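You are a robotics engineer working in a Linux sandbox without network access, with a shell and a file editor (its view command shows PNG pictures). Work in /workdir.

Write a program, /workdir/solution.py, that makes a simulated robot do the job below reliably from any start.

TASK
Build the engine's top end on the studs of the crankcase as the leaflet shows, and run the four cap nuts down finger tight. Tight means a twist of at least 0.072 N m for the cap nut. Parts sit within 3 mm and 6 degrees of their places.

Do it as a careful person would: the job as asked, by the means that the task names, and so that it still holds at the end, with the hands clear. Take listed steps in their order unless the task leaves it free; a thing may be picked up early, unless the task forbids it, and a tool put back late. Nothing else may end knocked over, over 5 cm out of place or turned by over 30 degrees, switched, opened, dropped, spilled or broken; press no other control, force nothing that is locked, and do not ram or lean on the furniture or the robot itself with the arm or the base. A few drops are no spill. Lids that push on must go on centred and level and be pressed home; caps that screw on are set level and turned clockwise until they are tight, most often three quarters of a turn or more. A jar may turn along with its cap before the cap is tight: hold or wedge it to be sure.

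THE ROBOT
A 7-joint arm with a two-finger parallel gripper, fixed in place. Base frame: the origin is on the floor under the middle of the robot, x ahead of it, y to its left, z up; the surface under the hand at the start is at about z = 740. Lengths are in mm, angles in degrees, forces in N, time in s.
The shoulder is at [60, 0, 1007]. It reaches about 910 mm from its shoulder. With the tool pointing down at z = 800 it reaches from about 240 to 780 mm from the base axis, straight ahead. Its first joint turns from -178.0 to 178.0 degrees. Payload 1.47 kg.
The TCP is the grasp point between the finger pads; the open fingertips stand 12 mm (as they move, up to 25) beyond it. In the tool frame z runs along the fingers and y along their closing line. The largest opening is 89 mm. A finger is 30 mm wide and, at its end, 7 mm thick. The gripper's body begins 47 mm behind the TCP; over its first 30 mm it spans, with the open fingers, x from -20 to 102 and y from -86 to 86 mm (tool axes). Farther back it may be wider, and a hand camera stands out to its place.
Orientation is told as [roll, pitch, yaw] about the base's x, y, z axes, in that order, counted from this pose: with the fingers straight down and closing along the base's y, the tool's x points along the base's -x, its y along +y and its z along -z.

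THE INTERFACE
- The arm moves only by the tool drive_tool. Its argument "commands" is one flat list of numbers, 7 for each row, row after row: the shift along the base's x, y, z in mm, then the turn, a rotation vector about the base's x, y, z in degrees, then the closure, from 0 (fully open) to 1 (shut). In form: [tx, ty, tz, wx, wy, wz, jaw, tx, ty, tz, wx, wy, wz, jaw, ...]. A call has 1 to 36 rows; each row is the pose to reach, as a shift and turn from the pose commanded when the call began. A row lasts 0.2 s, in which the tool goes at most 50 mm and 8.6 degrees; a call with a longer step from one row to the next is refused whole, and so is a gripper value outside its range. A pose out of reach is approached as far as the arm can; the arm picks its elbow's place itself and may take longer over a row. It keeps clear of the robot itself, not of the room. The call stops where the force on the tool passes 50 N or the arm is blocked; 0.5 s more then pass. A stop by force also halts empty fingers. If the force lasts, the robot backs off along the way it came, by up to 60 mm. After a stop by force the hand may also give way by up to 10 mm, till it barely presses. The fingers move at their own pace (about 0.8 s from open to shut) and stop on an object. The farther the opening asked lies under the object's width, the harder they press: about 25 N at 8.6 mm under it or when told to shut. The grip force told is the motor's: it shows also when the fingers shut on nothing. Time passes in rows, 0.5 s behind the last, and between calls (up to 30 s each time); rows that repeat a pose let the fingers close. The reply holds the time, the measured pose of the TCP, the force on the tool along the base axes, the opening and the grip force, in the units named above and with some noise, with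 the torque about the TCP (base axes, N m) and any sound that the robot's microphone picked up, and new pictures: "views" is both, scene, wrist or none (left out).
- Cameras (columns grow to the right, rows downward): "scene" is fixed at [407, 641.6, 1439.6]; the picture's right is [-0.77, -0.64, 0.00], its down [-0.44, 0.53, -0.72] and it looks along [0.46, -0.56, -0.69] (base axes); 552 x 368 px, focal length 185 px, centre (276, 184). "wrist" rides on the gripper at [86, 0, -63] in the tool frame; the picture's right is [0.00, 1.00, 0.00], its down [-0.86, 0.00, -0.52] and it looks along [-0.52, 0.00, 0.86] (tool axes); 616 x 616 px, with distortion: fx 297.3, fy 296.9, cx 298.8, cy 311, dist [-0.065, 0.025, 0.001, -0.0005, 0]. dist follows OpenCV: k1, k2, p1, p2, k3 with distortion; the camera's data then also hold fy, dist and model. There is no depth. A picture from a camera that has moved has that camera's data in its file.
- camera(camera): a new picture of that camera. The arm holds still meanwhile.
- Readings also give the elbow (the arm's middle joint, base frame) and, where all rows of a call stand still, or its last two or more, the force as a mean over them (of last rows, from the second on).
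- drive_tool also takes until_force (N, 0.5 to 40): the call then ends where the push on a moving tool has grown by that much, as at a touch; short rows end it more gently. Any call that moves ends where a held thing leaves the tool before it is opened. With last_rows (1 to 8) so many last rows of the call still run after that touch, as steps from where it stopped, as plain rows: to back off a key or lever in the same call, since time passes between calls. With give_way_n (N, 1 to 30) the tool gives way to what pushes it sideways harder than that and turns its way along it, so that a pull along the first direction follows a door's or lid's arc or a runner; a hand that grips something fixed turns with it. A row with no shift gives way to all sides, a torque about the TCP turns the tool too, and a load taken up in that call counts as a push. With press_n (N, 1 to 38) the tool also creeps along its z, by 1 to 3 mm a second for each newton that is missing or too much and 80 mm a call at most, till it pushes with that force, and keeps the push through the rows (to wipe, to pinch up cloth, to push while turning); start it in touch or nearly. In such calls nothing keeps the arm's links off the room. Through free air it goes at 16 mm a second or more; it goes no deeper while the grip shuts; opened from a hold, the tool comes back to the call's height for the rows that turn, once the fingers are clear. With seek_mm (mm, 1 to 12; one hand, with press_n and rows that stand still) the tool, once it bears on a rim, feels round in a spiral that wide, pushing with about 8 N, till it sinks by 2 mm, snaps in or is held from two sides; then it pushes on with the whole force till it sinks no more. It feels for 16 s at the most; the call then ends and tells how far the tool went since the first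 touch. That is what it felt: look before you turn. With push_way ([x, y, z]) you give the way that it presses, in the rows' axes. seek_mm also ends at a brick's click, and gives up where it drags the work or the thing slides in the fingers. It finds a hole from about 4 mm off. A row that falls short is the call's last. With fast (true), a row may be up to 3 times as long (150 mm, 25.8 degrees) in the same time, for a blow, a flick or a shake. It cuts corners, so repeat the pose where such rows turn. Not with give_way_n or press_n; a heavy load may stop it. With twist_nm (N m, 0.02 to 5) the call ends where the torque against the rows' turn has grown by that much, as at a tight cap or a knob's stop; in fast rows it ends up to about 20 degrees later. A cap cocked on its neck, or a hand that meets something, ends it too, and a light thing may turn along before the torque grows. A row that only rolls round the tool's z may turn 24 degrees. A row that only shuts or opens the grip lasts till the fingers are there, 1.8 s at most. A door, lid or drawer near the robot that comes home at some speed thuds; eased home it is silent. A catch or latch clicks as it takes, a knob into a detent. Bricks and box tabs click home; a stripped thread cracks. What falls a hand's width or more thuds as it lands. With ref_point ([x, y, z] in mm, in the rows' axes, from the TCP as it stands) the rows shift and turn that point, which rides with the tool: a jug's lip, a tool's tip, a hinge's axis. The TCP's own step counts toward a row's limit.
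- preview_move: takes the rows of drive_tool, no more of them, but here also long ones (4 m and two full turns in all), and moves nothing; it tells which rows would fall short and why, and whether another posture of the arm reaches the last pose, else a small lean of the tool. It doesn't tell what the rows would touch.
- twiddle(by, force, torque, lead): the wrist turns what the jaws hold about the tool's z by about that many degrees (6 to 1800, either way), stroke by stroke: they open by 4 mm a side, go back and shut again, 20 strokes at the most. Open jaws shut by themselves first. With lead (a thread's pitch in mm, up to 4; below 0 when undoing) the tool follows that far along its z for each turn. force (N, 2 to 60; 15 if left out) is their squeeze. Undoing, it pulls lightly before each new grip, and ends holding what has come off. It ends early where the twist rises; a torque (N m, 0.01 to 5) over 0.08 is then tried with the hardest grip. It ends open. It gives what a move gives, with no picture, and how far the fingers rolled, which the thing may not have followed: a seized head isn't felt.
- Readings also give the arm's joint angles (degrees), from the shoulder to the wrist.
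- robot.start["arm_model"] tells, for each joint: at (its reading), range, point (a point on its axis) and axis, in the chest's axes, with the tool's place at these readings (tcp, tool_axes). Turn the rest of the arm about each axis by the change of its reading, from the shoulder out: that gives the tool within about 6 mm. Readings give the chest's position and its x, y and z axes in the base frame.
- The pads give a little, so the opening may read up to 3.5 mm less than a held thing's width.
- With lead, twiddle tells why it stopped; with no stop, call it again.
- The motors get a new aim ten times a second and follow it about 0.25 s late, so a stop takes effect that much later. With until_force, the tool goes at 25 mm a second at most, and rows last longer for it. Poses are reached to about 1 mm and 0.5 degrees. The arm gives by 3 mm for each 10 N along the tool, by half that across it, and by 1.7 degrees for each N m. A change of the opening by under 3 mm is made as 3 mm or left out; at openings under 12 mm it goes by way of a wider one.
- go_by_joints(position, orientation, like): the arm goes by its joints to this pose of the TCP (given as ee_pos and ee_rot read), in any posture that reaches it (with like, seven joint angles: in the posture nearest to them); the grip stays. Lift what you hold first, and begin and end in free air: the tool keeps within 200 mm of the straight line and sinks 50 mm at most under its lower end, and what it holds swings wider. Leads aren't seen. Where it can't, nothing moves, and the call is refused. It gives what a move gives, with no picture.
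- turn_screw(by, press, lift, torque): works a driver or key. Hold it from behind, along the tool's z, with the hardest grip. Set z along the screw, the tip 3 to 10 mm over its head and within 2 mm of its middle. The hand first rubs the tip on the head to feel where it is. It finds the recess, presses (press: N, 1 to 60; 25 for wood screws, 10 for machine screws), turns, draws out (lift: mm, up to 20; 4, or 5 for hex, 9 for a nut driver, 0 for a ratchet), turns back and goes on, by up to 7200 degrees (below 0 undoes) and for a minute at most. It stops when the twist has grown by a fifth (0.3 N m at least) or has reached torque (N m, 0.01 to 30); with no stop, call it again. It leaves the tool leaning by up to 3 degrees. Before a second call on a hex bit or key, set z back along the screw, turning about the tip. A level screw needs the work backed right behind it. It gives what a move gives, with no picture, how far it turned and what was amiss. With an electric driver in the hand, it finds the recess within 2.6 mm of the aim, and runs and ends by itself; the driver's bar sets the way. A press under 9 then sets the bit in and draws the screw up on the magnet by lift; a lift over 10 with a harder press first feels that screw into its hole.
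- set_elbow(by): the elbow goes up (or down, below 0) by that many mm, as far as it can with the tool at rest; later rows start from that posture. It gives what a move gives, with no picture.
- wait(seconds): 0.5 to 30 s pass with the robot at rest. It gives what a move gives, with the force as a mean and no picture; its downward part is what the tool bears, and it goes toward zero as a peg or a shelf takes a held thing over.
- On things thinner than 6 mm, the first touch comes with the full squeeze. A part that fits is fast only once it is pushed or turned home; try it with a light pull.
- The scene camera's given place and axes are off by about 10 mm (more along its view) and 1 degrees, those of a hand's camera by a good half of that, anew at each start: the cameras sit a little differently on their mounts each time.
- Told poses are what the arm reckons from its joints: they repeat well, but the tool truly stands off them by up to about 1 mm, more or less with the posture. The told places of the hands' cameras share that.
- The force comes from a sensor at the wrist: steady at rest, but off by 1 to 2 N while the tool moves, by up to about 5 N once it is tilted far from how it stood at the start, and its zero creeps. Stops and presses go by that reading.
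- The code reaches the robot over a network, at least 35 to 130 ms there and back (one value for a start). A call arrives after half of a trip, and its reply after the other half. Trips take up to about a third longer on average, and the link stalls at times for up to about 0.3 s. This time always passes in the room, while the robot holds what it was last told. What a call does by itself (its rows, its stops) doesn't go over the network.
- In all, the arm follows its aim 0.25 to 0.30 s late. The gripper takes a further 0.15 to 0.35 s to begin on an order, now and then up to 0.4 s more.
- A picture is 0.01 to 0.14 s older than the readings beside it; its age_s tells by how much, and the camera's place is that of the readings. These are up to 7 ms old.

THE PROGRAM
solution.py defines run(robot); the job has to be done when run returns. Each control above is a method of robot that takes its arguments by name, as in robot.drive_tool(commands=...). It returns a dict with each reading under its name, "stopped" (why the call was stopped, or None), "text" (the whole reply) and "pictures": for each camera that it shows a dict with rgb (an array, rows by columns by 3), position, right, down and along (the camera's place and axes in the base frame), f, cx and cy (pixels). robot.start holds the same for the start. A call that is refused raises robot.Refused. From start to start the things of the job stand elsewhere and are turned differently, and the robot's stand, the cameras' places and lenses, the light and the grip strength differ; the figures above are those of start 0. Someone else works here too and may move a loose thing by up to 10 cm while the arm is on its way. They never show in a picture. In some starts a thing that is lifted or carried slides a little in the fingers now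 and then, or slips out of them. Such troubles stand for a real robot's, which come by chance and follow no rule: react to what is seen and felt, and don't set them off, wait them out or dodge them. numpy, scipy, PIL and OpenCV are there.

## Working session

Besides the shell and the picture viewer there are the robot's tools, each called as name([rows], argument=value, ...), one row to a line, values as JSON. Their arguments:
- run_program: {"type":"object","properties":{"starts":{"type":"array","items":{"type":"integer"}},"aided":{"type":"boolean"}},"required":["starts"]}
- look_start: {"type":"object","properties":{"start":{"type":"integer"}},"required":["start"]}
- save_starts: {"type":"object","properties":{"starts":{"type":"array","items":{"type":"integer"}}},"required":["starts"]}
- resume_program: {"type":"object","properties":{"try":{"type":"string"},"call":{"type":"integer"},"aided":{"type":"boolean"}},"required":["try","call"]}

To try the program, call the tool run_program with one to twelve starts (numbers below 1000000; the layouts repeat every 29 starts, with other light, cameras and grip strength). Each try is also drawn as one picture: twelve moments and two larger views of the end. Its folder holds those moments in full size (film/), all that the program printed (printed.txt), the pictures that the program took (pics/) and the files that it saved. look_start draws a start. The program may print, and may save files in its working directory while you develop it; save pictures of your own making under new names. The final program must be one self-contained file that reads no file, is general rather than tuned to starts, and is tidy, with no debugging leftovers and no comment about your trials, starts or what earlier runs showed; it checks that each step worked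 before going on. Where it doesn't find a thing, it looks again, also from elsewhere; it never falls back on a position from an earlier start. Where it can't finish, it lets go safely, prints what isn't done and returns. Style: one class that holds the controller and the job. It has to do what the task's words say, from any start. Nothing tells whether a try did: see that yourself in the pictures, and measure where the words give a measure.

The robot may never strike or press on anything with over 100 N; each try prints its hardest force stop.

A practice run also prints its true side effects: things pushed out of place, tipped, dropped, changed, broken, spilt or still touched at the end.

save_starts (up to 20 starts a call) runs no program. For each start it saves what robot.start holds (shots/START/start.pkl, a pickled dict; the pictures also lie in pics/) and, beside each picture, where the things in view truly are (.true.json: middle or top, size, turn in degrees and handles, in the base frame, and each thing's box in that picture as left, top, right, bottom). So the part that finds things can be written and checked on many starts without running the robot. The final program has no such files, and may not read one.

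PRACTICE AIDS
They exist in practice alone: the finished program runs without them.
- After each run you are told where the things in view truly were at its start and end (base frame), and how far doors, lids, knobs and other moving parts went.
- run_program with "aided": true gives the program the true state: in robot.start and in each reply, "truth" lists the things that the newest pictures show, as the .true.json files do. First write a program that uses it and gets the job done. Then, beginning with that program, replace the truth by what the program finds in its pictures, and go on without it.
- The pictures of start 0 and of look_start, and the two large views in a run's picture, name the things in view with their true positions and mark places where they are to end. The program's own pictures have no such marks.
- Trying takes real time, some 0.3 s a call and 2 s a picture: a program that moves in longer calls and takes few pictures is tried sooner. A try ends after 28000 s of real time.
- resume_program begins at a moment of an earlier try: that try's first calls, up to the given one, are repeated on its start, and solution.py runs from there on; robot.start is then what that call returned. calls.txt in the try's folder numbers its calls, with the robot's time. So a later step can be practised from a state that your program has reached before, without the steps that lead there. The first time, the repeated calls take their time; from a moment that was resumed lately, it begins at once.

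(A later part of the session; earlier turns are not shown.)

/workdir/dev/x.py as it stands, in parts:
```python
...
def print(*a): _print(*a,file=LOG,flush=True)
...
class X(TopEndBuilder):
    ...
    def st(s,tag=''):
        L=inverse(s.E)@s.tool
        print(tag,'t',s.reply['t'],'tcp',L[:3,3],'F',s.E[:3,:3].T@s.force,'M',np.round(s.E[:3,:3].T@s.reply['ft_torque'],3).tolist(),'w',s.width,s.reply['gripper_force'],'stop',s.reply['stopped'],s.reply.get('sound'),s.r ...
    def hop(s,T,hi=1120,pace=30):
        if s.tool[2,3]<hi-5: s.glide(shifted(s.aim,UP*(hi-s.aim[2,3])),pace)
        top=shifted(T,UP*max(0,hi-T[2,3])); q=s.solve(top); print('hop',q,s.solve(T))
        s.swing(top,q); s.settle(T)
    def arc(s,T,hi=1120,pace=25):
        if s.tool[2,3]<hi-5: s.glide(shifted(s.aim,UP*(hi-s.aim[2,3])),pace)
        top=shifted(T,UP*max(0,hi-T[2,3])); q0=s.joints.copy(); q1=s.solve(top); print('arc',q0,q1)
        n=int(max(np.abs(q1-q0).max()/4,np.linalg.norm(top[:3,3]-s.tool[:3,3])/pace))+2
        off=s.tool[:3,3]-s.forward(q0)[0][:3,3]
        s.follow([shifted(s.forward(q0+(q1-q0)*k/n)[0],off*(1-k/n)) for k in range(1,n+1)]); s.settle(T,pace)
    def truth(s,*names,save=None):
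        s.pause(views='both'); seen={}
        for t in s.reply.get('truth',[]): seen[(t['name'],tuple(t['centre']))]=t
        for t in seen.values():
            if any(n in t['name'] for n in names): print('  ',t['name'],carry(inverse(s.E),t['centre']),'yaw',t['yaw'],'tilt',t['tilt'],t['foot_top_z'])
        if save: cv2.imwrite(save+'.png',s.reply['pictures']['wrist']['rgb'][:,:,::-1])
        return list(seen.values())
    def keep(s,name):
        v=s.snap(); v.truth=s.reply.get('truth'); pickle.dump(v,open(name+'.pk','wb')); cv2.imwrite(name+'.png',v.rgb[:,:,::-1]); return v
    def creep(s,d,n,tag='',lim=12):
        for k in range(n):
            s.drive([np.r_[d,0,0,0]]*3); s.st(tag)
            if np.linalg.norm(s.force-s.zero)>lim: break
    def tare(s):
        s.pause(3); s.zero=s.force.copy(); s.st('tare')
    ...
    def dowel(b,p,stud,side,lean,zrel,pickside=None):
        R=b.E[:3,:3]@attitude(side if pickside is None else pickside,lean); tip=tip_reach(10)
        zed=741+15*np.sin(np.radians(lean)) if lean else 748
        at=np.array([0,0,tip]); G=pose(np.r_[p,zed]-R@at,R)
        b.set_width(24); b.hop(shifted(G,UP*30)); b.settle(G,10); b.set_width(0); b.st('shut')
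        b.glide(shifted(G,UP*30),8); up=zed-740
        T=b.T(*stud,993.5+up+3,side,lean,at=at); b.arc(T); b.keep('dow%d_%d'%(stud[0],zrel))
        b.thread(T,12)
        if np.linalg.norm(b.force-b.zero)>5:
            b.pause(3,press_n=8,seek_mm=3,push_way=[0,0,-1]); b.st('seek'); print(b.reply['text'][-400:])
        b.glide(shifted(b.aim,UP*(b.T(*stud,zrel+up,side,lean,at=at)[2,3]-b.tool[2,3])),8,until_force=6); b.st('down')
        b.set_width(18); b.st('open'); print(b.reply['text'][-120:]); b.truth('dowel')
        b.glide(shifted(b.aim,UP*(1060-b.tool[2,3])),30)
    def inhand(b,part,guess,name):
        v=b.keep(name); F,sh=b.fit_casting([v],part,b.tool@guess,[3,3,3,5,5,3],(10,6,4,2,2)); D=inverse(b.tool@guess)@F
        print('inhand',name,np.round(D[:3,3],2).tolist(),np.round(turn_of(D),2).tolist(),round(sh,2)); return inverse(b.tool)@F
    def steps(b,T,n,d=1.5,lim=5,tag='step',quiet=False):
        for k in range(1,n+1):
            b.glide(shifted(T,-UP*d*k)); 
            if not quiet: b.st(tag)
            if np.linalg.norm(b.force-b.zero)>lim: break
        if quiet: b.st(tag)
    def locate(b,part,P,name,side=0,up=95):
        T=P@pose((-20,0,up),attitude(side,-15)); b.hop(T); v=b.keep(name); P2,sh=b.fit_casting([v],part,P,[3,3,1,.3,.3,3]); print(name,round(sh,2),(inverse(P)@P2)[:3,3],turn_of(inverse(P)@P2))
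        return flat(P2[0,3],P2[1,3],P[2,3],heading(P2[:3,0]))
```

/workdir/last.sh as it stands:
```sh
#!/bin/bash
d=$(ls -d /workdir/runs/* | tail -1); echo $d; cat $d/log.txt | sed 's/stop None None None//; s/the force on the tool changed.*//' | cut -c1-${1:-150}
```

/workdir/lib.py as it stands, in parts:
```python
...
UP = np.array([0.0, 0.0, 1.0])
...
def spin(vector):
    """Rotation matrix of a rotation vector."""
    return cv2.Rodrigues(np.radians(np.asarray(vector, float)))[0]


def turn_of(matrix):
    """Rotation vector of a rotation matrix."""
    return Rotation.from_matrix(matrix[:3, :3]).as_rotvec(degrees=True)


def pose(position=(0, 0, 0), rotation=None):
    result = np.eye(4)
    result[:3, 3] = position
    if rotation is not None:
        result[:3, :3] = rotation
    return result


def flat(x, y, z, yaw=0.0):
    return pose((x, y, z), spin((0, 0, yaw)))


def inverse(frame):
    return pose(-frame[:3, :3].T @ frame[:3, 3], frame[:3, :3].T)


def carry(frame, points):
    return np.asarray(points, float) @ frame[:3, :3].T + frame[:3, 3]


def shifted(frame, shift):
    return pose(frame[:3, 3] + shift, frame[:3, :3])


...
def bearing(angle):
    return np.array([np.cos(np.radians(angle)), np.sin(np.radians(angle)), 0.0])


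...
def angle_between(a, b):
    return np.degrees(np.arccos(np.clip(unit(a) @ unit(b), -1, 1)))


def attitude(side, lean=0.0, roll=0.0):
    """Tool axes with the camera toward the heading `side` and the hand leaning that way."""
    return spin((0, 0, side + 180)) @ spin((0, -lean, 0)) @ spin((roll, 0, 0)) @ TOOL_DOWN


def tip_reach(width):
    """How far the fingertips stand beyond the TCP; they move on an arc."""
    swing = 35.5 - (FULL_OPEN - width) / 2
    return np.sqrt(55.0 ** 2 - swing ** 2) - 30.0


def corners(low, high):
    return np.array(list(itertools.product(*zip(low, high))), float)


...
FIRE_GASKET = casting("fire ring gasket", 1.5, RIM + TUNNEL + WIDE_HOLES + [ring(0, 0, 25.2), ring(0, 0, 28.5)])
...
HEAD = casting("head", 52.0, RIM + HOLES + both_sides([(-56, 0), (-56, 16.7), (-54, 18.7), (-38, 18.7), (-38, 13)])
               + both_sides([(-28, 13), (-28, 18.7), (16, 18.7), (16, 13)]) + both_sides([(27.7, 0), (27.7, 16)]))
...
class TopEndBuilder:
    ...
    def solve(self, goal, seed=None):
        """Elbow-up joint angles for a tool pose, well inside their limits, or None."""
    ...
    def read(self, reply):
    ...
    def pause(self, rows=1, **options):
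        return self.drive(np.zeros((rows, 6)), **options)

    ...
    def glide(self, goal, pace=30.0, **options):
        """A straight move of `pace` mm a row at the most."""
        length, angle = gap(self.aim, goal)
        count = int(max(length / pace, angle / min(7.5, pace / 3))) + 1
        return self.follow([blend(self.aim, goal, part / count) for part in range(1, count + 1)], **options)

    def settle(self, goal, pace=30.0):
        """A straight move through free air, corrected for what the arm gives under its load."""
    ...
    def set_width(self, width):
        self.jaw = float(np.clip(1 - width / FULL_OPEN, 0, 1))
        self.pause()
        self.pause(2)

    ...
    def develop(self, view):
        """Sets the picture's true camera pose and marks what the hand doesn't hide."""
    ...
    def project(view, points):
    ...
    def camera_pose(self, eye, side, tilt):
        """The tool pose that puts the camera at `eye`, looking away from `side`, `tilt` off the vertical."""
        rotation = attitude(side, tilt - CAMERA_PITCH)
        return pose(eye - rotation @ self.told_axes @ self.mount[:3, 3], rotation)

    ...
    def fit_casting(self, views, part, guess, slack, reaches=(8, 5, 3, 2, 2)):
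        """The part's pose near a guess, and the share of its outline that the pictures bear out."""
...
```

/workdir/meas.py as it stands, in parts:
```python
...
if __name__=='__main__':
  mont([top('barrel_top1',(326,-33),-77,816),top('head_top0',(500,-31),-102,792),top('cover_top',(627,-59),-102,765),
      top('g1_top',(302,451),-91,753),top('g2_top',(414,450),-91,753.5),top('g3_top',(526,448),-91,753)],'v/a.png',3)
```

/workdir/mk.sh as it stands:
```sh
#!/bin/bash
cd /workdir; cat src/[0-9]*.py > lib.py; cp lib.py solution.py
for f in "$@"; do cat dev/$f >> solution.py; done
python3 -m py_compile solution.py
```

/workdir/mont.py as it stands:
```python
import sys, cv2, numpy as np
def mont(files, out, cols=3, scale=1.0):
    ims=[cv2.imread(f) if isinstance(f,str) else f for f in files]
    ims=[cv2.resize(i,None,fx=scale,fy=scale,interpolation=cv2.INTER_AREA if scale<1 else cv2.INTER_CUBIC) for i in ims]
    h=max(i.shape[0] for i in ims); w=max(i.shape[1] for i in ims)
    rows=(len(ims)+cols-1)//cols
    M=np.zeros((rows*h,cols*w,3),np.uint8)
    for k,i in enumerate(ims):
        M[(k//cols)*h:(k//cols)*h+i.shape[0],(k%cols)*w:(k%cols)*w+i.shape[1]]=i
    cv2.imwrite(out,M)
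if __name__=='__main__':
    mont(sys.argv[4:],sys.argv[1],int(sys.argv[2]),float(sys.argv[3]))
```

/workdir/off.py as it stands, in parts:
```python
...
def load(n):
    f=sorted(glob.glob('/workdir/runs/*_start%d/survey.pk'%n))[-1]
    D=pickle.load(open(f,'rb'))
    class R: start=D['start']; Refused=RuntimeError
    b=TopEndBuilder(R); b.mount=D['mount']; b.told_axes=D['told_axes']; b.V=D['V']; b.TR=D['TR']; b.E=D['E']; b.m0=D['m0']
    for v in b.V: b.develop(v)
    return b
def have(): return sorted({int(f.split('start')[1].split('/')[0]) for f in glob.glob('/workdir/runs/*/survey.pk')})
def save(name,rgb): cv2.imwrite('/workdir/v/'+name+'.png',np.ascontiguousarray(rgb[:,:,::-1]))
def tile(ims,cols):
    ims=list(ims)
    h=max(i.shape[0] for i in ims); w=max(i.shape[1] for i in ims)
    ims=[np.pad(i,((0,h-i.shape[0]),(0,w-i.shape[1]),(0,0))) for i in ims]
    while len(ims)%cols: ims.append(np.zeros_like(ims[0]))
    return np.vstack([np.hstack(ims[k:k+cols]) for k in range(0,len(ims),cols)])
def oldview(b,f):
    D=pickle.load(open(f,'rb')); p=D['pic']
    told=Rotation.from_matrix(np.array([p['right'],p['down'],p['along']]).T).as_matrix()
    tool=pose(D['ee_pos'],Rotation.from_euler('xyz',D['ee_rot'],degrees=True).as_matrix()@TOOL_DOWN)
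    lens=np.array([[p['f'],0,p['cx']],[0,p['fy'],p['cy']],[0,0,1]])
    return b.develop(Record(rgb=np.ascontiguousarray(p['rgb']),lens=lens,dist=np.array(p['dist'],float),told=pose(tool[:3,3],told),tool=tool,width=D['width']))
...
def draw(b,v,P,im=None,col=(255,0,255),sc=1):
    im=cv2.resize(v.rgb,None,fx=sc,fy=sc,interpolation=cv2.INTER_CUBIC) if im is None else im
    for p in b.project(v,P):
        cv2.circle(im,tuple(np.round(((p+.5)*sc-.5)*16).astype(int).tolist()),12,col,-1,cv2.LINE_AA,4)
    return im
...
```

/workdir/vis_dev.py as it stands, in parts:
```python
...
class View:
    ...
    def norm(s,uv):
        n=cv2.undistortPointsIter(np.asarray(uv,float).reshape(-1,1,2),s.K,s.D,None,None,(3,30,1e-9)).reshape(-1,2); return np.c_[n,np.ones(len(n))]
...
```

```bash
cd /workdir && ./last.sh | grep -v -E "^(hop|arc|chest| of)|block"; d=$(ls -d runs/* | tail -1); tail -1 $d/calls.txt
```

```text
/workdir/runs/020_start0
tare t 216.3 tcp [  -0.5   33.  1060.9] F [ 0.1 -2.  -6.9] M [0.14, -0.1, -0.03] w 25.6 25.2 
down t 219.0 tcp [   0.2   33.2 1045. ] F [-0.3 -1.8 -7. ] M [0.19, -0.04, -0.03] w 25.6 24.8 
down t 221.8 tcp [   0.3   33.1 1029.8] F [-0.2 -1.3 -7. ] M [0.2, -0.06, -0.03] w 25.6 25.1 
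down t 224.7 tcp [   0.1   32.9 1009.8] F [ 0.1 -1.4 -6.8] M [0.26, -0.02, -0.03] w 25.6 24.9 
down t 227.6 tcp [  0.2  33.2 989.8] F [-0.6 -1.1 -6.6] M [0.19, -0.06, -0.03] w 25.6 24.6 
down t 230.3 tcp [  0.2  33.1 975.2] F [-0.2 -1.1 -6.8] M [0.25, -0.07, -0.03] w 25.6 25.0 
down t 232.6 tcp [  0.   32.8 965.1] F [-1.3 -1.6 -7.3] M [0.2, -0.01, -0.05] w 25.6 25.2 
down t 234.8 tcp [ -0.1  33.1 958. ] F [-0.8 -1.8 -6.7] M [0.13, 0.05, -0.04] w 25.6 24.9 
down t 236.9 tcp [  0.   33.4 951.5] F [-0.9 -1.6 -7.5] M [0.21, 0.02, -0.04] w 25.6 24.0 
down t 238.8 tcp [  0.   33.  949.2] F [-0.5 -1.3 -6.9] M [0.23, -0.02, -0.02] w 25.6 25.1 
   new cylinder barrel [ -7.5   0.2 898. ] yaw -90.0 tilt 1 [859.0, 936.0]
open t 241.8 tcp [  0.6  33.5 949. ] F [-0.  -0.1  0.4] M [-0.01, 0.0, -0.02] w 34.4 0.1 
 61.0, 115.6]
elbow: [139.0, 23.0, 1292.9]
joints allow a turn about the tool's z of: [60.0, -290.0]
   new cylinder barrel [ -7.5   0.2 867. ] yaw -90.0 tilt 0 [829.0, 905.0]
shut t 259.0 tcp [ 33.4 149.6 890.1] F [-0.1 -0.2  2. ] M [-0.15, 0.01, -0.02] w 0.0 18.7 
tare t 273.9 tcp [ -40.4  -26.9 1026.4] F [-0.3 -0.3  0.4] M [0.03, -0.0, 0.02] w 0.0 0.0 
thread t 277.1 tcp [ -40.5  -27.1 1015.1] F [-0.  -0.9  1.9] M [0.06, -0.01, 0.03] w 0.0 0.2 
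down t 278.1 tcp [ -40.5  -27.1 1015.1] F [-0.3 -0.9  0.9] M [0.06, -0.04, 0.03] w 0.0 0.1 stop stopped in row 2: 
open t 280.4 tcp [ -40.5  -27.1 1015.1] F [-0.3 -0.6  0.4] M [0.04, -0.0, 0.03] w 18.0 0.0 
[0.1, -0.2, 1007.0]
stops so far: 3, the hardest at 71 N
   hollow dowel [ 40.5 155.2 748. ] yaw -62.0 tilt 0 [740.0, 756.0]
   hollow dowel [ -80.5 -212.8  748. ] yaw 21.0 tilt 0 [740.0, 756.0]
shut t 297.6 tcp [ -92.9 -212.9  769.9] F [-0.1 -0.7  0.4] M [0.08, 0.03, 0.04] w 10.0 25.3 
tare t 313.0 tcp [  40.4   26.6 1026.8] F [ 0.1 -0.2 -0.1] M [0.02, 0.02, -0.03] w 10.0 24.9 
thread t 316.2 tcp [  39.8   26.9 1014.2] F [-2.3 -0.1  0.7] M [-0.05, -0.01, 0.02] w 10.0 24.8 
down t 319.2 tcp [ 39.6  26.9 955.8] F [-4.1  0.2  1.6] M [0.02, 0.05, -0.02] w 10.0 24.6 
open t 321.7 tcp [ 39.5  26.9 955.7] F [ 0.1 -0.1  0. ] M [0.02, 0.01, -0.02] w 18.0 0.0 
[0.1, -0.2, 1007.0]
stops so far: 3, the hardest at 71 N
   hollow dowel [ 40.5 155.2 748. ] yaw -62.0 tilt 0 [740.0, 756.0]
   hollow dowel [ 28.5  27.2 905. ] yaw -162.0 tilt 2 [897.0, 913.0]
241 325.0 s drive_tool
```

```bash
cd /workdir
grep -E " 24[2-5]\.. s" runs/020_start0/calls.txt | tr '\n' ';'
python3 - <<'EOF'
s=open('/workdir/dev/x.py').read()
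s=s.replace("T=P@pose((-20,0,up),attitude(side,-15)); b.hop(T)","T=P@pose((-20,0,up),attitude(side,-5)); b.hop(T)")
s=s.replace("print(b.reply['text'][-120:]); b.truth('dowel')","b.truth('dowel')").replace("print('hop',q,s.solve(T))","").replace("; print('arc',q0,q1)","").replace("q=s.solve(top); \n","q=s.solve(top)\n")
open('/workdir/dev/x.py','w').write(s)
EOF
cat > dev/e1.py <<'EOF'
def run(robot):
    b=X(robot); b.jaw=1-34/88.8
    b.dowel((267,281),(28,27),0,30,915,180)
    b.dowel((635,160),(-28,-27),180,0,916,0)
    P=flat(414,450,753.5,-91)@pose((12.4,0,0)); b.set_width(84); P=b.locate(FIRE_GASKET,P,'g2pre',0,70)
    def gasket(part,P,lean,xg,z,name):
        R=P[:3,:3]@attitude(0,lean); at=np.array([15 if lean else 0,0,tip_reach(73)])
        G=pose(carry(P,(xg,0,-4.5))-R@at,R)
        b.hop(shifted(G,UP*30),850)
        b.settle(G,10); b.set_width(71); b.st('shut'); H=inverse(b.tool)@P; H[1,3]=0
        b.glide(shifted(b.aim,UP*30),8); b.inhand(part,H,name+'b')
        T=b.E@pose((0,0,993.5+8))@inverse(H); b.arc(T); b.inhand(part,H,name+'c'); b.truth(part.name)
        T=b.E@pose((0,0,z+12))@inverse(H); b.glide(T,5,until_force=5); b.st('down'); b.tare(); b.steps(T,5,1.5,4); b.truth(part.name)
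        b.set_width(82); b.truth(part.name,'dowel',save=name+'f'); b.glide(shifted(b.aim,UP*(1060-b.aim[2,3])),30)
    gasket(FIRE_GASKET,P,30,27,906,'g2')
    b.set_width(38)
    P=b.locate(HEAD,flat(500,-31,792,-102)@pose((7.9,0,0)),'head')
    G=P@pose((-6,32.3,tip_reach(26)-12),attitude(0)); b.settle(shifted(G,UP*20)); b.tare(); b.glide(G,2,until_force=5); b.st('in')
    b.set_width(0); b.st('shut'); H=b.inhand(HEAD,inverse(b.tool)@P,'h1')
    b.glide(shifted(b.aim,UP*30),4); b.tare(); H=b.inhand(HEAD,H,'h2'); b.truth('head')
    T=b.E@pose((0,0,993.5+52+8))@inverse(H); b.arc(T,1100,20); H=b.inhand(HEAD,H,'h3')
    T=b.E@pose((0,0,993.5+52+3))@inverse(H); b.settle(T); b.tare(); b.glide(shifted(T,-UP*20),1,until_force=8); b.st('thread')
    b.glide(shifted(T,-UP*110),3,until_force=10); b.st('down'); b.truth('head'); b.creep((0,0,-1),5,'creep',14); b.truth('head')
    b.set_width(36); b.glide(shifted(b.aim,UP*90)); b.truth('head',save='hf')
EOF
./mk.sh x.py e1.py
```

```text
189 242.6 s drive_tool;190 243.9 s drive_tool;191 245.1 s drive_tool;
```

resume_program(try="020_start0", call=190, aided=true)

```text
start 0: the program ran to its end; ended at 436 s after 123 calls; force stops 1, the hardest at 50 N; side effects: none; picture: runs/021_start0/film.png
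truly, at the start (base frame, mm): new cylinder barrel middle [326.0, -33.0, 778.0], turned -77.0 degrees; new cylinder head middle [500.0, -31.0, 766.0], turned -102.0 degrees; finned cam cover middle [627.0, -59.0, 752.0], turned -102.0 degrees; base gasket middle [302.0, 451.0, 753.0], turned -91.0 degrees; fire ring gasket middle [414.0, 450.0, 753.0], turned -91.0 degrees; cover gasket middle [526.0, 448.0, 753.0], turned -91.0 degrees; hollow dowel middle [635.0, 160.0, 748.0], turned -62.0 degrees; hollow dowel middle [591.0, 335.0, 748.0], turned -40.0 degrees; hollow dowel middle [613.0, 268.0, 748.0], turned 28.0 degrees; hollow dowel middle [267.0, 281.0, 748.0], turned 21.0 degrees; new camshaft middle [493.0, 78.0, 755.0], turned -14.0 degrees; cap nut middle [609.0, 471.0, 748.0], turned 132.0 degrees; cap nut middle [591.0, 211.0, 748.0], turned 117.0 degrees; cap nut middle [586.0, 77.0, 748.0], turned 155.0 degrees; spark plug box middle [365.0, -225.0, 750.0], turned -6.0 degrees; piston ring box middle [480.0, -225.0, 748.0], turned -86.0 degrees
truly, at the end (base frame, mm): new cylinder barrel middle [480.0, 208.0, 867.0], turned -90.0 degrees; new cylinder head middle [480.0, 208.0, 936.0], turned -90.0 degrees; finned cam cover middle [627.0, -59.0, 752.0], turned -102.0 degrees; cover gasket middle [526.0, 448.0, 753.0], turned -91.0 degrees; new camshaft middle [493.0, 78.0, 755.0], turned -14.0 degrees; cap nut middle [609.0, 471.0, 748.0], turned 132.0 degrees; cap nut middle [591.0, 211.0, 748.0], turned 117.0 degrees; cap nut middle [586.0, 77.0, 748.0], turned 155.0 degrees; dowel block middle [330.0, 207.0, 749.0], turned -90.0 degrees; gasket rest middle [414.0, 449.0, 746.0], turned -91.0 degrees; top end leaflet middle [807.0, -34.0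, 873.0], turned -90.0 degrees
truly, parts that move: brown mailer left inner wall turns from 90 (shut) to 0 (open) degrees: 0 at the start, 0 to 0 on the way, 0 at the end; brown mailer left outer wall turns from 90 (shut) to 0 (open) degrees: -0 at the start, -0 to -0 on the way, -0 at the end; brown mailer left front ear turns from 90 (shut) to 0 (open) degrees: -0 at the start, -0 to -0 on the way, -0 at the end; brown mailer left back ear turns from 90 (shut) to 0 (open) degrees: 0 at the start, 0 to 0 on the way, 0 at the end
```

```bash
cd /workdir && ./last.sh | grep -v -E "^(hop|arc|chest| of)|block"; d=$(ls -d runs/* | tail -1); tail -1 $d/calls.txt
```

```text
/workdir/runs/021_start0
shut t 259.5 tcp [ -93.  -212.6  770.2] F [-0.2 -0.3  0.5] M [0.03, -0.0, 0.01] w 10.0 25.1 
tare t 274.1 tcp [  40.3   27.1 1026.3] F [ 0.   0.3 -0. ] M [-0.03, 0.0, 0.01] w 10.0 24.8 
thread t 277.3 tcp [  40.6   26.9 1014. ] F [ 0.1 -0.   0.2] M [0.01, 0.01, -0.02] w 10.0 25.3 
down t 280.6 tcp [ 40.2  26.6 945.1] F [-0.1  0.2 -0.3] M [0.11, -0.01, -0.08] w 10.0 25.3 
open t 283.0 tcp [ 40.2  26.6 945.2] F [ 0.  -0.2 -0.2] M [0.02, 0.02, -0.03] w 18.0 0.0 
   hollow dowel [ 40.5 155.2 748. ] yaw -62.0 tilt 0 [740.0, 756.0]
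   hollow dowel [ 28.5  27.2 905. ] yaw -162.0 tilt 3 [897.0, 913.0]
shut t 296.8 tcp [ 40.7 154.9 772.8] F [ 0.2 -0.4  0.6] M [0.06, 0.03, -0.02] w 10.0 24.7 
tare t 314.4 tcp [ -27.8  -26.9 1029.3] F [-0.1 -0.3  0.3] M [0.04, -0.02, -0.02] w 10.0 25.1 
thread t 317.5 tcp [ -27.8  -26.9 1017.5] F [0.  0.2 0.3] M [-0.05, 0.01, -0.02] w 10.0 25.0 
down t 320.9 tcp [-28.2 -26.9 957.2] F [-0.1 -1.5  1.4] M [0.16, -0.03, -0.01] w 10.0 25.4 stop stopped in row 9: 
open t 323.1 tcp [-28.3 -26.9 957.4] F [-0.5 -0.5  0.7] M [0.07, -0.06, -0.01] w 17.6 0.0 
   hollow dowel [-27.5 -26.8 905. ] yaw 127.0 tilt 2 [897.0, 913.0]
   hollow dowel [ 28.5  27.2 905. ] yaw -162.0 tilt 3 [897.0, 913.0]
g2pre 0.91 [-0.1 -0.6  0.4] [0.1 0.1 0.3]
shut t 348.8 tcp [-215.   -67.1  772. ] F [ 0.7 -0.4  2.6] M [-0.06, 0.02, -0.01] w 74.0 18.3 
inhand g2b [0.19, -0.58, 0.32] [0.63, 1.0, -1.06] 0.67
inhand g2c [2.59, 0.13, 0.82] [0.36, 0.67, -0.24] 0.7
   fire ring gasket [ -12.5    0.2 1001. ] yaw -90.0 tilt 1 [1000.0, 1002.0]
down t 366.6 tcp [ 22.6   0.6 943.1] F [ 1.6  0.2 -0.8] M [-0.02, 0.09, 0.05] w 74.0 18.5 stop stopped in row 17: 
tare t 367.8 tcp [ 22.8   0.6 943.8] F [ 1.5 -0.3 -0.4] M [-0.02, 0.17, 0.02] w 74.0 18.1 
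step t 368.6 tcp [ 23.1   1.1 943.5] F [ 7.7 -7.7 15.3] M [0.48, 0.26, 0.04] w 74.0 18.6 
   fire ring gasket [-11.5   1.2 919. ] yaw -90.0 tilt 1 [918.0, 921.0]
   fire ring gasket [-11.5  -0.8 906. ] yaw -90.0 tilt 0 [905.0, 907.0]
   hollow dowel [-27.5 -26.8 905. ] yaw 126.0 tilt 2 [897.0, 913.0]
   hollow dowel [ 28.5  27.2 905. ] yaw -162.0 tilt 3 [897.0, 913.0]
head 0.97 [-0.7  0.2  0.5] [0.  0.  0.3]
tare t 387.5 tcp [238.9  51.6 824.8] F [ 0.1 -0.   0. ] M [-0.01, 0.0, -0.03] w 38.0 0.0 
in t 390.2 tcp [239.   52.1 804.7] F [-0.1 -0.1  0.5] M [0.02, -0.01, -0.02] w 38.0 0.1 
shut t 392.4 tcp [239.   52.  804.6] F [ 0.  -0.4  1. ] M [-0.09, -0.21, -0.16] w 26.8 24.6 
inhand h1 [0.02, -0.0, 0.89] [0.12, -0.03, -0.05] 0.87
tare t 396.5 tcp [238.6  52.5 834.6] F [ 0.  -0.  -7.3] M [0.21, -0.0, -0.02] w 26.8 25.9 
inhand h2 [-0.02, -0.02, 0.0] [-0.05, 0.08, 0.0] 0.86
   new cylinder head [230.5  21.2 796. ] yaw -102.0 tilt 0 [770.0, 822.0]
inhand h3 [-2.51, -0.24, -3.33] [-1.57, 0.56, 0.56] 0.34
tare t 413.1 tcp [  -4.4   32.5 1064. ] F [-3.5 -4.6 -4.3] M [-0.22, 0.18, -0.36] w 27.2 24.8 
thread t 417.0 tcp [  -4.8   31.9 1053.3] F [-0.  -2.5 -7. ] M [0.1, 0.03, 0.03] w 26.8 25.1 stop stopped in row 17: 
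down t 422.9 tcp [ -6.1  32.5 984.5] F [-1.7 -3.1 -5.2] M [0.12, -0.01, -0.01] w 26.8 25.0 stop stopped in row 27: 
   new cylinder head [ -7.5   1.2 939. ] yaw -90.0 tilt 2 [912.0, 967.0]
creep t 424.8 tcp [ -6.   32.5 984.5] F [-3.5 -2.7 -4.6] M [0.19, -0.05, 0.08] w 26.8 24.8 
creep t 426.0 tcp [ -5.9  32.5 984.5] F [-3.2 -3.3 -3. ] M [0.15, -0.07, 0.09] w 26.8 24.4 
creep t 427.3 tcp [ -5.9  32.5 984.5] F [-3.  -3.7 -1.5] M [-0.0, -0.09, 0.12] w 26.8 24.8 
creep t 428.5 tcp [ -5.9  32.5 984.4] F [-2.8 -4.2  0. ] M [-0.02, -0.08, 0.1] w 26.8 25.3 
creep t 429.6 tcp [ -6.   32.6 984.3] F [-2.6 -4.6  1.6] M [-0.12, -0.08, 0.1] w 26.8 24.7 
   new cylinder head [ -7.5   1.2 939. ] yaw -90.0 tilt 2 [912.0, 967.0]
   new cylinder head [ -7.5   0.2 936. ] yaw -90.0 tilt 3 [907.0, 966.0]
313 435.7 s drive_tool
```

```bash
cd /workdir && d=runs/021_start0; python3 mont.py v/a.png 3 0.85 $d/h2.png $d/h3.png $d/hf.png; grep -i -E "stop|force" $d/calls.txt $d/printed.txt | head; sed -n 285,303p $d/calls.txt | tr '\n' ';'
```

```text
285 395.3 s drive_tool;286 396.5 s drive_tool;287 397.2 s drive_tool;288 398.1 s drive_tool;289 401.4 s drive_tool;290 404.8 s drive_tool;291 405.8 s drive_tool;292 406.5 s drive_tool;293 407.3 s drive_tool;294 408.1 s drive_tool;295 408.8 s drive_tool;296 409.6 s drive_tool;297 410.4 s drive_tool;298 411.2 s drive_tool;299 411.9 s drive_tool;300 413.1 s drive_tool;301 417.0 s drive_tool;302 422.9 s drive_tool;303 423.6 s drive_tool;
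```

View /workdir/v/a.png

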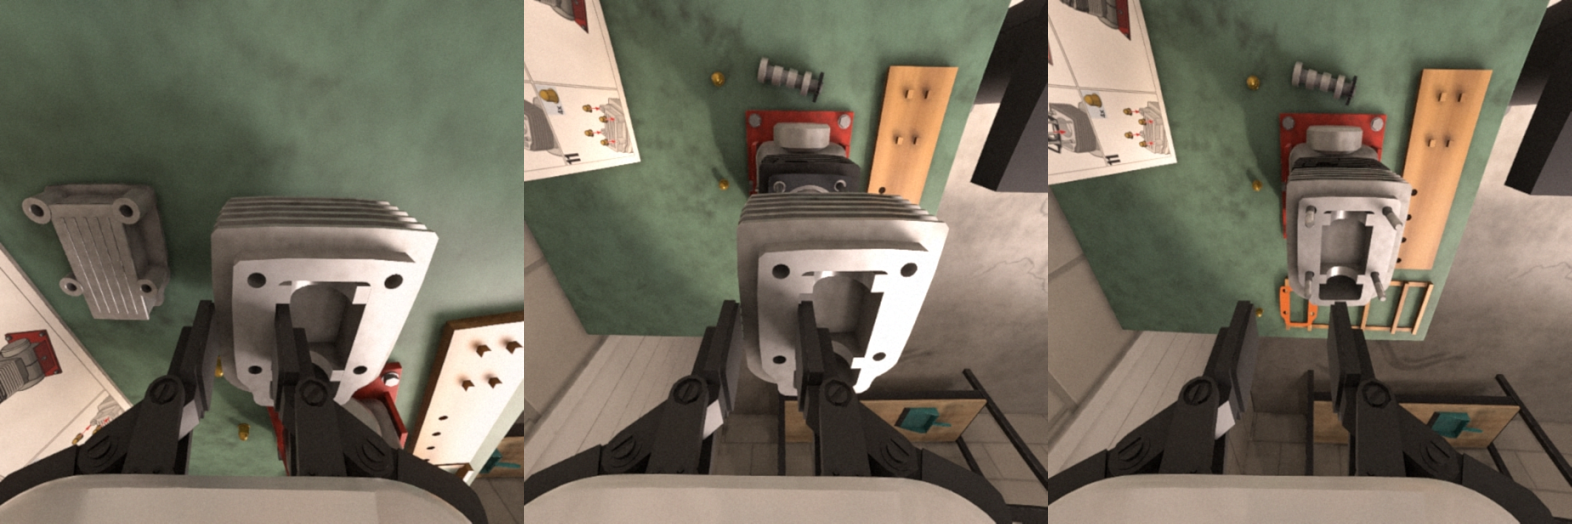

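```bash
cd /workdir && cat > t1.py <<'EOF'
from off import *
b=load(0)
v=b.develop(pickle.load(open('runs/021_start0/h3.pk','rb')))
H=inverse(pose((-6,32.3,tip_reach(26)-12),attitude(0)))
res=[]
for dz in (0,-4,-8,-12):
  for dx in (-4,0,4):
    G=v.tool@H@pose((dx,0,dz)); F,sh=b.fit_casting([v],HEAD,G,[5,2,5,2,6,2],(12,8,5,3,2,2)); D=inverse(v.tool@H)@F
    print(dz,dx,round(sh,2),D[:3,3],turn_of(D))
EOF
python3 t1.py
```

```text
0 -4 0.47 [-8.64  0.38 -6.81] [-4.56 -2.09  0.32]
0 0 0.69 [ 2.02 -0.5  -3.92] [ 1.61 -0.92  0.2 ]
0 4 0.7 [ 2.03 -0.51 -3.91] [ 1.62 -0.92  0.19]
-4 -4 0.52 [-3.78  0.1  -6.24] [-3.06 -1.3   0.14]
-4 0 0.82 [ 0.5  -0.34 -6.06] [ 2.38 -0.11  0.13]
-4 4 0.82 [ 0.5  -0.34 -6.05] [ 2.39 -0.11  0.12]
-8 -4 0.82 [ 0.49 -0.34 -6.06] [ 2.4  -0.11  0.12]
-8 0 0.82 [ 0.49 -0.34 -6.06] [ 2.39 -0.09  0.13]
-8 4 0.48 [ 3.43  0.04 -6.3 ] [-3.09 -0.15 -0.78]
-12 -4 0.82 [ 0.48 -0.34 -6.07] [ 2.38 -0.1   0.13]
-12 0 0.82 [ 0.49 -0.34 -6.07] [ 2.39 -0.1   0.12]
-12 4 0.33 [  0.39   0.52 -14.27] [ 1.04  1.87 -0.77]
```

```bash
cd /workdir && cat > dev/e1.py <<'EOF'
def run(robot):
    b=X(robot); b.jaw=1.; b.zero=np.array([0,0,-7.2])
    b.glide(shifted(b.aim,UP*5),2); b.tare()
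    H0=inverse(pose((-6,32.3,tip_reach(26)-12),attitude(0)))@pose((0,0,-6),spin((2.4,0,0)))
    H=b.inhand(HEAD,H0,'h5'); print((inverse(b.E)@b.tool@H)[:3,3],turn_of(inverse(b.E)@b.tool@H))
    T=b.E@pose((0,0,958.5+10))@inverse(H); b.settle(T,3); b.tare()
    b.glide(shifted(T,-UP*14),1,until_force=8); b.st('down'); b.truth('head')
    r=b.pause(3,press_n=10,seek_mm=2,push_way=[0,0,-1]); b.aim=b.tool; b.st('seek'); print(r['text'][-300:]); b.truth('head')
    b.set_width(36); b.glide(shifted(b.aim,UP*90)); b.truth('head',save='hf')
    # pocket probes
    b.set_width(0); tip=tip_reach(0)
    for X_,Y_ in ((-6,0),):
        T=b.T(X_,Y_,958.5+tip+5); b.settle(shifted(T,UP*50)); b.tare(); b.glide(shifted(T,-UP*35),3,until_force=4); print('   ',X_,Y_,'tip z %.1f'%(b.tool[2,3]-tip),bool(b.reply['stopped'])); b.glide(shifted(T,UP*70))
    b.set_width(60)
    C=flat(493,78,755,-14)
    for k,sd in enumerate((0,90,-90)):
        T=b.camera_pose(carry(C,(0,0,0))+UP*150+bearing(-14+sd)*40,-14+sd,15)
        T=pose(carry(C,(0,0,75))-bearing(-14+sd)*30,attitude(-14+sd))
        if sd==90: continue
        b.hop(T); b.keep('cam%d'%k)
EOF
./mk.sh x.py e1.py
```

```text
(no output)
```

resume_program(try="021_start0", call=303, aided=true)

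```text
start 0: the program ran to its end; ended at 477 s after 32 calls; force stops 4, the hardest at 58 N; side effects: top head is still touched; picture: runs/022_start0/film.png
truly, at the start (base frame, mm): new cylinder barrel middle [326.0, -33.0, 778.0], turned -77.0 degrees; new cylinder head middle [500.0, -31.0, 766.0], turned -102.0 degrees; finned cam cover middle [627.0, -59.0, 752.0], turned -102.0 degrees; base gasket middle [302.0, 451.0, 753.0], turned -91.0 degrees; fire ring gasket middle [414.0, 450.0, 753.0], turned -91.0 degrees; cover gasket middle [526.0, 448.0, 753.0], turned -91.0 degrees; hollow dowel middle [635.0, 160.0, 748.0], turned -62.0 degrees; hollow dowel middle [591.0, 335.0, 748.0], turned -40.0 degrees; hollow dowel middle [613.0, 268.0, 748.0], turned 28.0 degrees; hollow dowel middle [267.0, 281.0, 748.0], turned 21.0 degrees; new camshaft middle [493.0, 78.0, 755.0], turned -14.0 degrees; cap nut middle [609.0, 471.0, 748.0], turned 132.0 degrees; cap nut middle [591.0, 211.0, 748.0], turned 117.0 degrees; cap nut middle [586.0, 77.0, 748.0], turned 155.0 degrees; spark plug box middle [365.0, -225.0, 750.0], turned -6.0 degrees; piston ring box middle [480.0, -225.0, 748.0], turned -86.0 degrees
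truly, at the end (base frame, mm): new cylinder barrel middle [480.0, 208.0, 867.0], turned -89.0 degrees; new cylinder head middle [480.0, 209.0, 932.0], turned -90.0 degrees; finned cam cover middle [627.0, -59.0, 752.0], turned -102.0 degrees; base gasket middle [480.0, 212.0, 841.0], turned -90.0 degrees; cover gasket middle [526.0, 448.0, 753.0], turned -91.0 degrees; new camshaft middle [493.0, 78.0, 755.0], turned -14.0 degrees; cap nut middle [591.0, 211.0, 748.0], turned 117.0 degrees; cap nut middle [586.0, 77.0, 748.0], turned 155.0 degrees; dowel block middle [330.0, 207.0, 749.0], turned -90.0 degrees; top end leaflet middle [807.0, -34.0, 873.0], turned -90.0 degrees; piston ring box middle [480.0, -225.0, 748.0], turned -86.0 degrees; gasket rest middle [414.0, 449.0, 746.0], turned -91.0 degrees; spark plug box middle [365.0, -225.0, 750.0], turned -6.0 degrees
truly, parts that move: brown mailer left inner wall turns from 90 (shut) to 0 (open) degrees: 0 at the start, 0 to 0 on the way, 0 at the end; brown mailer left back ear turns from 90 (shut) to 0 (open) degrees: 0 at the start, 0 to 0 on the way, 0 at the end; brown mailer left outer wall turns from 90 (shut) to 0 (open) degrees: -0 at the start, -0 to -0 on the way, -0 at the end
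```

```bash
cd /workdir && ./last.sh 300| grep -v -E "^(hop|arc|chest| of)|block"; d=$(ls -d runs/* | tail -1); tail -1 $d/calls.txt;  python3 mont.py v/a.png 3 0.85 $d/hf.png $d/cam0.png $d/cam2.png
```

```text
/workdir/runs/022_start0
tare t 419.8 tcp [  -2.    34.5 1064.9] F [-0.2 -0.2 -6.9] M [0.25, -0.0, -0.02] w 26.8 25.1 
inhand h5 [-3.33, 0.56, -0.64] [0.28, -1.27, -0.48] 0.41
[   0.9    3.8 1043.9] [ 5.4 -2.1 -0.7]
tare t 426.1 tcp [  -3.4   36.  1051.9] F [ 0.7 -1.8 -1.6] M [-0.19, -0.14, 0.06] w 26.8 24.9 
down t 428.2 tcp [  -3.3   36.1 1051.7] F [-0.1 -0.4 -4.1] M [0.05, -0.02, -0.02] w 26.8 25.0 stop stopped in row 7: 
   new cylinder head [  -3.5    4.2 1020. ] yaw -90.0 tilt 0 [993.0, 1046.0]
seek t 439.9 tcp [ -6.2  31.4 972.4] F [-0.2 -0.9 -3.7] M [0.06, 0.04, -0.01] w 26.8 25.4 
 61.0, 114.4]
elbow: [121.9, 24.9, 1297.1]
joints allow a turn about the tool's z of: [60.0, -290.0]
the tool went since the first touch: [-4.9, 2.9, -79.4]
stops so far: 2, the hardest at 53 N
   new cylinder head [ -7.5   0.2 939. ] yaw -90.0 tilt 2 [910.0, 968.0]
   new cylinder head [ -7.5  -0.8 933. ] yaw -90.0 tilt 0 [907.0, 959.0]
tare t 451.7 tcp [  -5.6    0.2 1037.7] F [ 0.4 -0.5  0. ] M [0.08, 0.06, -0.02] w 0.0 20.3 
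    -6 0 tip z 939.6 True
335 477.4 s drive_tool
```

View /workdir/v/a.png

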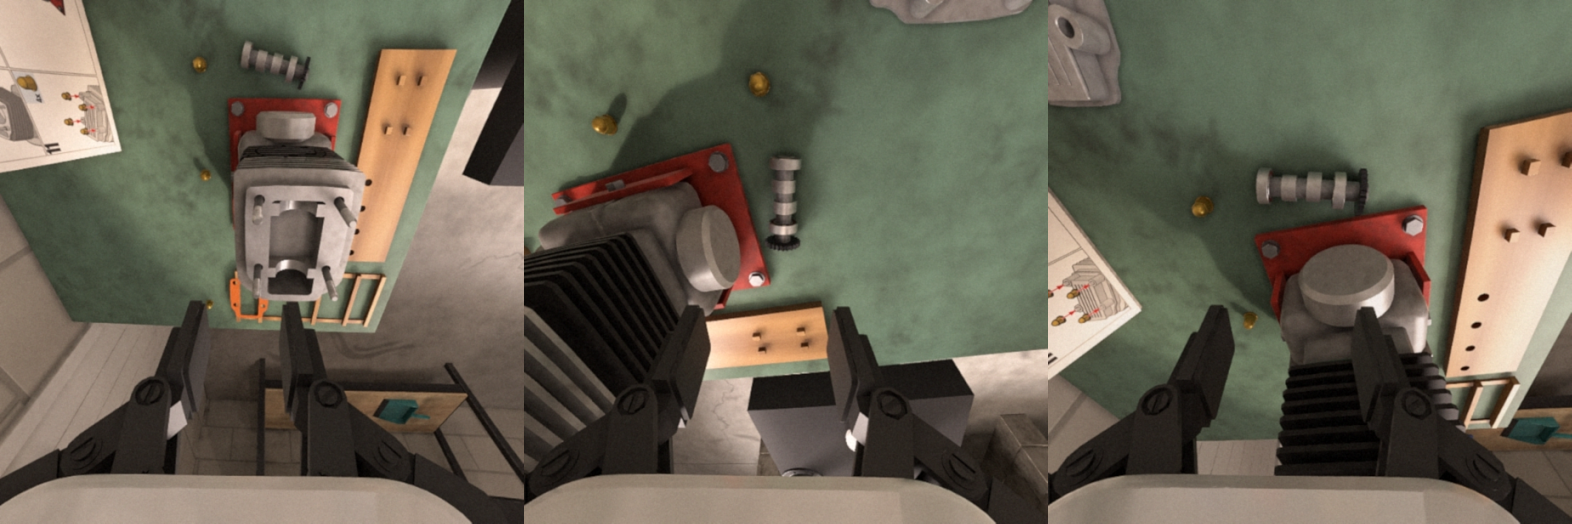

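```bash
cd /workdir
cat > t1.py <<'EOF'
from off import *
b=load(0); E=flat(479.75,200.5,740,-90)
def boxpts(lo,hi):
    C=corners(lo,hi); P=[]
    for i in range(8):
        for j in range(i):
            if (C[i]!=C[j]).sum()==1: P+=list(np.linspace(C[i],C[j],40))
    return np.array(P)
def disc(x,z,r):
    a=np.linspace(0,6.28,80); return np.c_[x+0*a,r*np.cos(a),z+r*np.sin(a)]
P=np.vstack([boxpts((-98,-72,0),(88,72,8)),boxpts((-72,-56,8),(62,56,84)),boxpts((-64,-38,84),(39,38,100)),disc(-96,46,36),disc(-74,46,36),disc(86,46,29),disc(62,46,29)])
V=[oldview(b,'runs/005_start0/'+n+'.pkl') for n in ('case_s1','case_s4','case_top2','cam_top')]+[b.develop(pickle.load(open('runs/022_start0/cam0.pk','rb'))),b.develop(pickle.load(open('runs/012_start0/d-28.pk','rb')))]
ims=[]
for v in V:
    c=b.project(v,carry(E,(0,0,50))); im=draw(b,v,carry(E,P),sc=2,col=(0,255,255)); x,y=np.clip(c*2,270,1232-270).astype(int); ims.append(im[y-270:y+270,x-270:x+270])
save('a',tile(ims,3))
EOF
python3 t1.py
```

```text
(no output)
```

View /workdir/v/a.png

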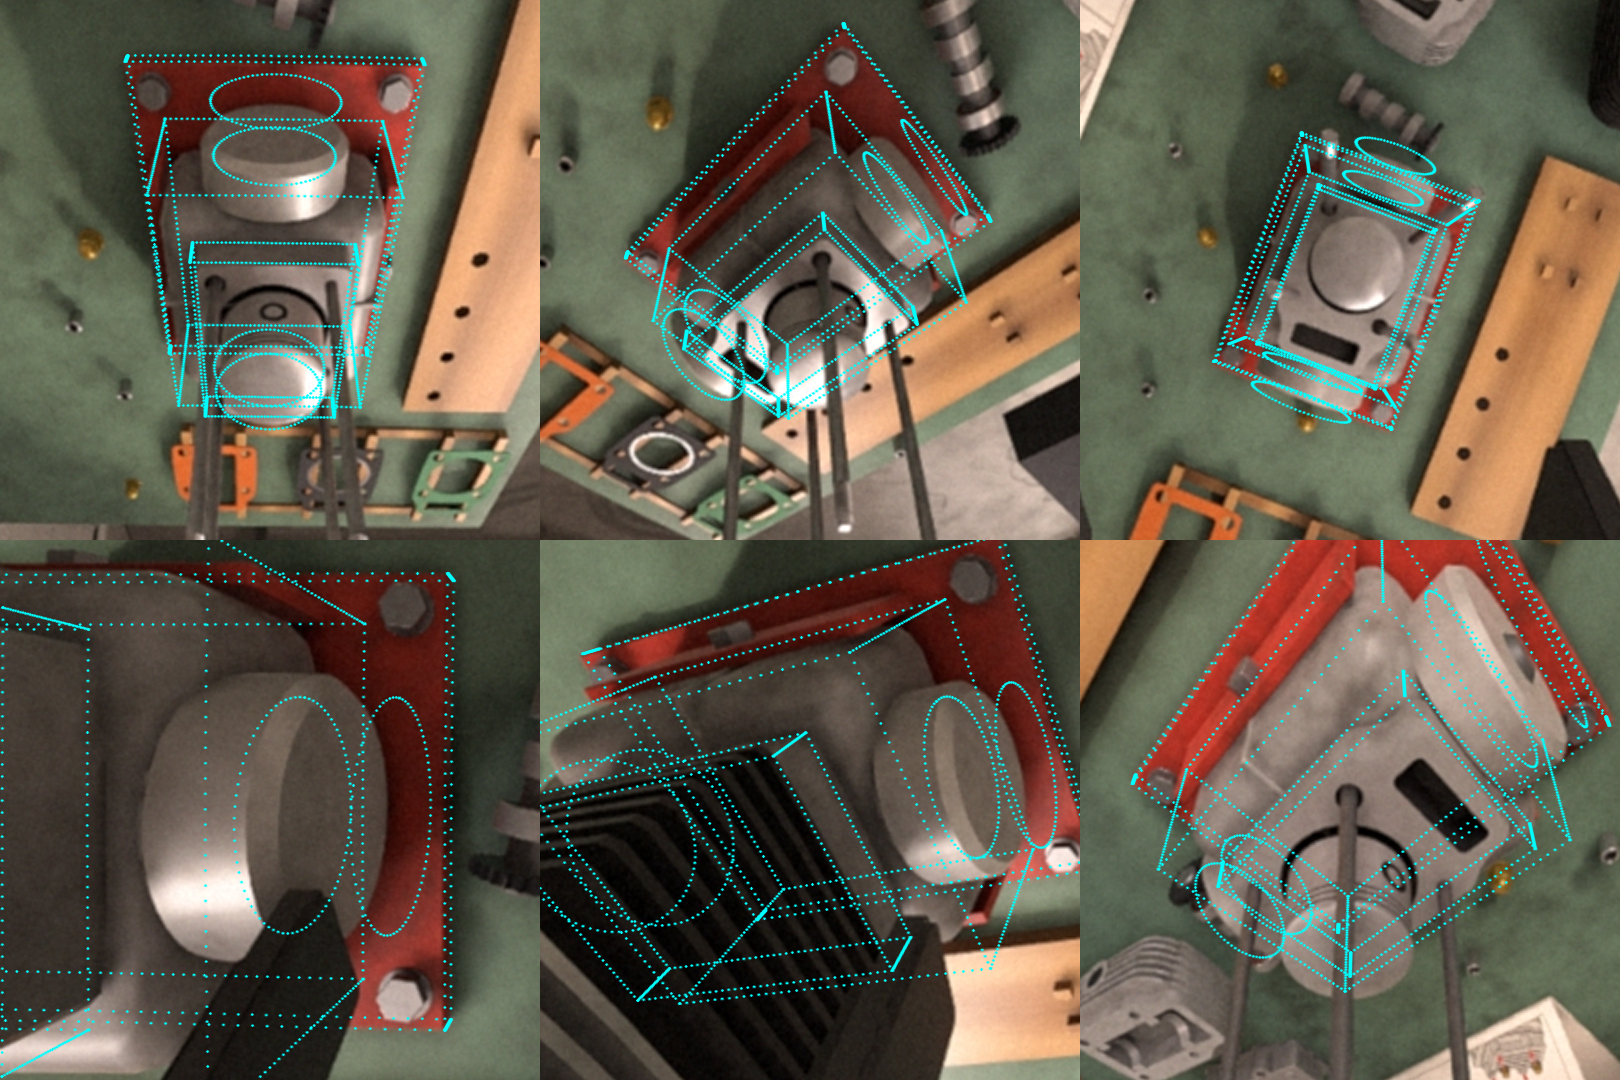

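```bash
cd /workdir && cat > t1.py <<'EOF'
from off import *
rows=[]
for n in have():
    b=load(n); ims=[]
    for kind,k in (('nut',4),('dowel',4),('camshaft',1)):
        T=[t for t in b.TR if kind in t['name'] and 'block' not in t['name']][:k]
        for t in T+[None]*(k-len(T)):
            if t is None: ims.append(np.zeros((100,100 if k>1 else 100,3),np.uint8)); continue
            c=np.array(t['centre']); V=[v for v in b.V if 0<b.project(v,c).min() and b.project(v,c).max()<615 and v.clear[tuple(b.project(v,c).astype(int)[::-1])]]
            v=min(V,key=lambda v:np.linalg.norm(v.eye[:3,3]-c)*(1+angle_between(v.eye[:3,3]-c,UP)/40))
            w=22 if k>1 else 55
            im=cv2.resize(cv2.getRectSubPix(v.rgb,(2*w,2*w),tuple(b.project(v,c))),(100,100),interpolation=cv2.INTER_CUBIC)
            cv2.putText(im,'%d:%d z%d'%(n,t['tilt'],c[2]),(1,10),0,.33,(255,255,255)); ims.append(im)
    rows.append(np.hstack(ims))
save('a',tile(rows,2))
b=load(0)
ims=[]
for f,c,w in (('nut_s',(586,77,748),30),('cam_top',(586,77,748),30),('cover_top',(586,77,748),30),('cam_top',(635,160,748),30),('cam_top',(493,78,755),85),('nut_s',(493,78,755),100)):
    v=oldview(b,'runs/005_start0/'+f+'.pkl'); ims.append(cv2.resize(cv2.getRectSubPix(v.rgb,(2*w,2*w),tuple(b.project(v,np.array(c)))),(420,420),interpolation=cv2.INTER_CUBIC))
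save('b',tile(ims,3))
EOF
python3 t1.py
```

```text
(no output)
```

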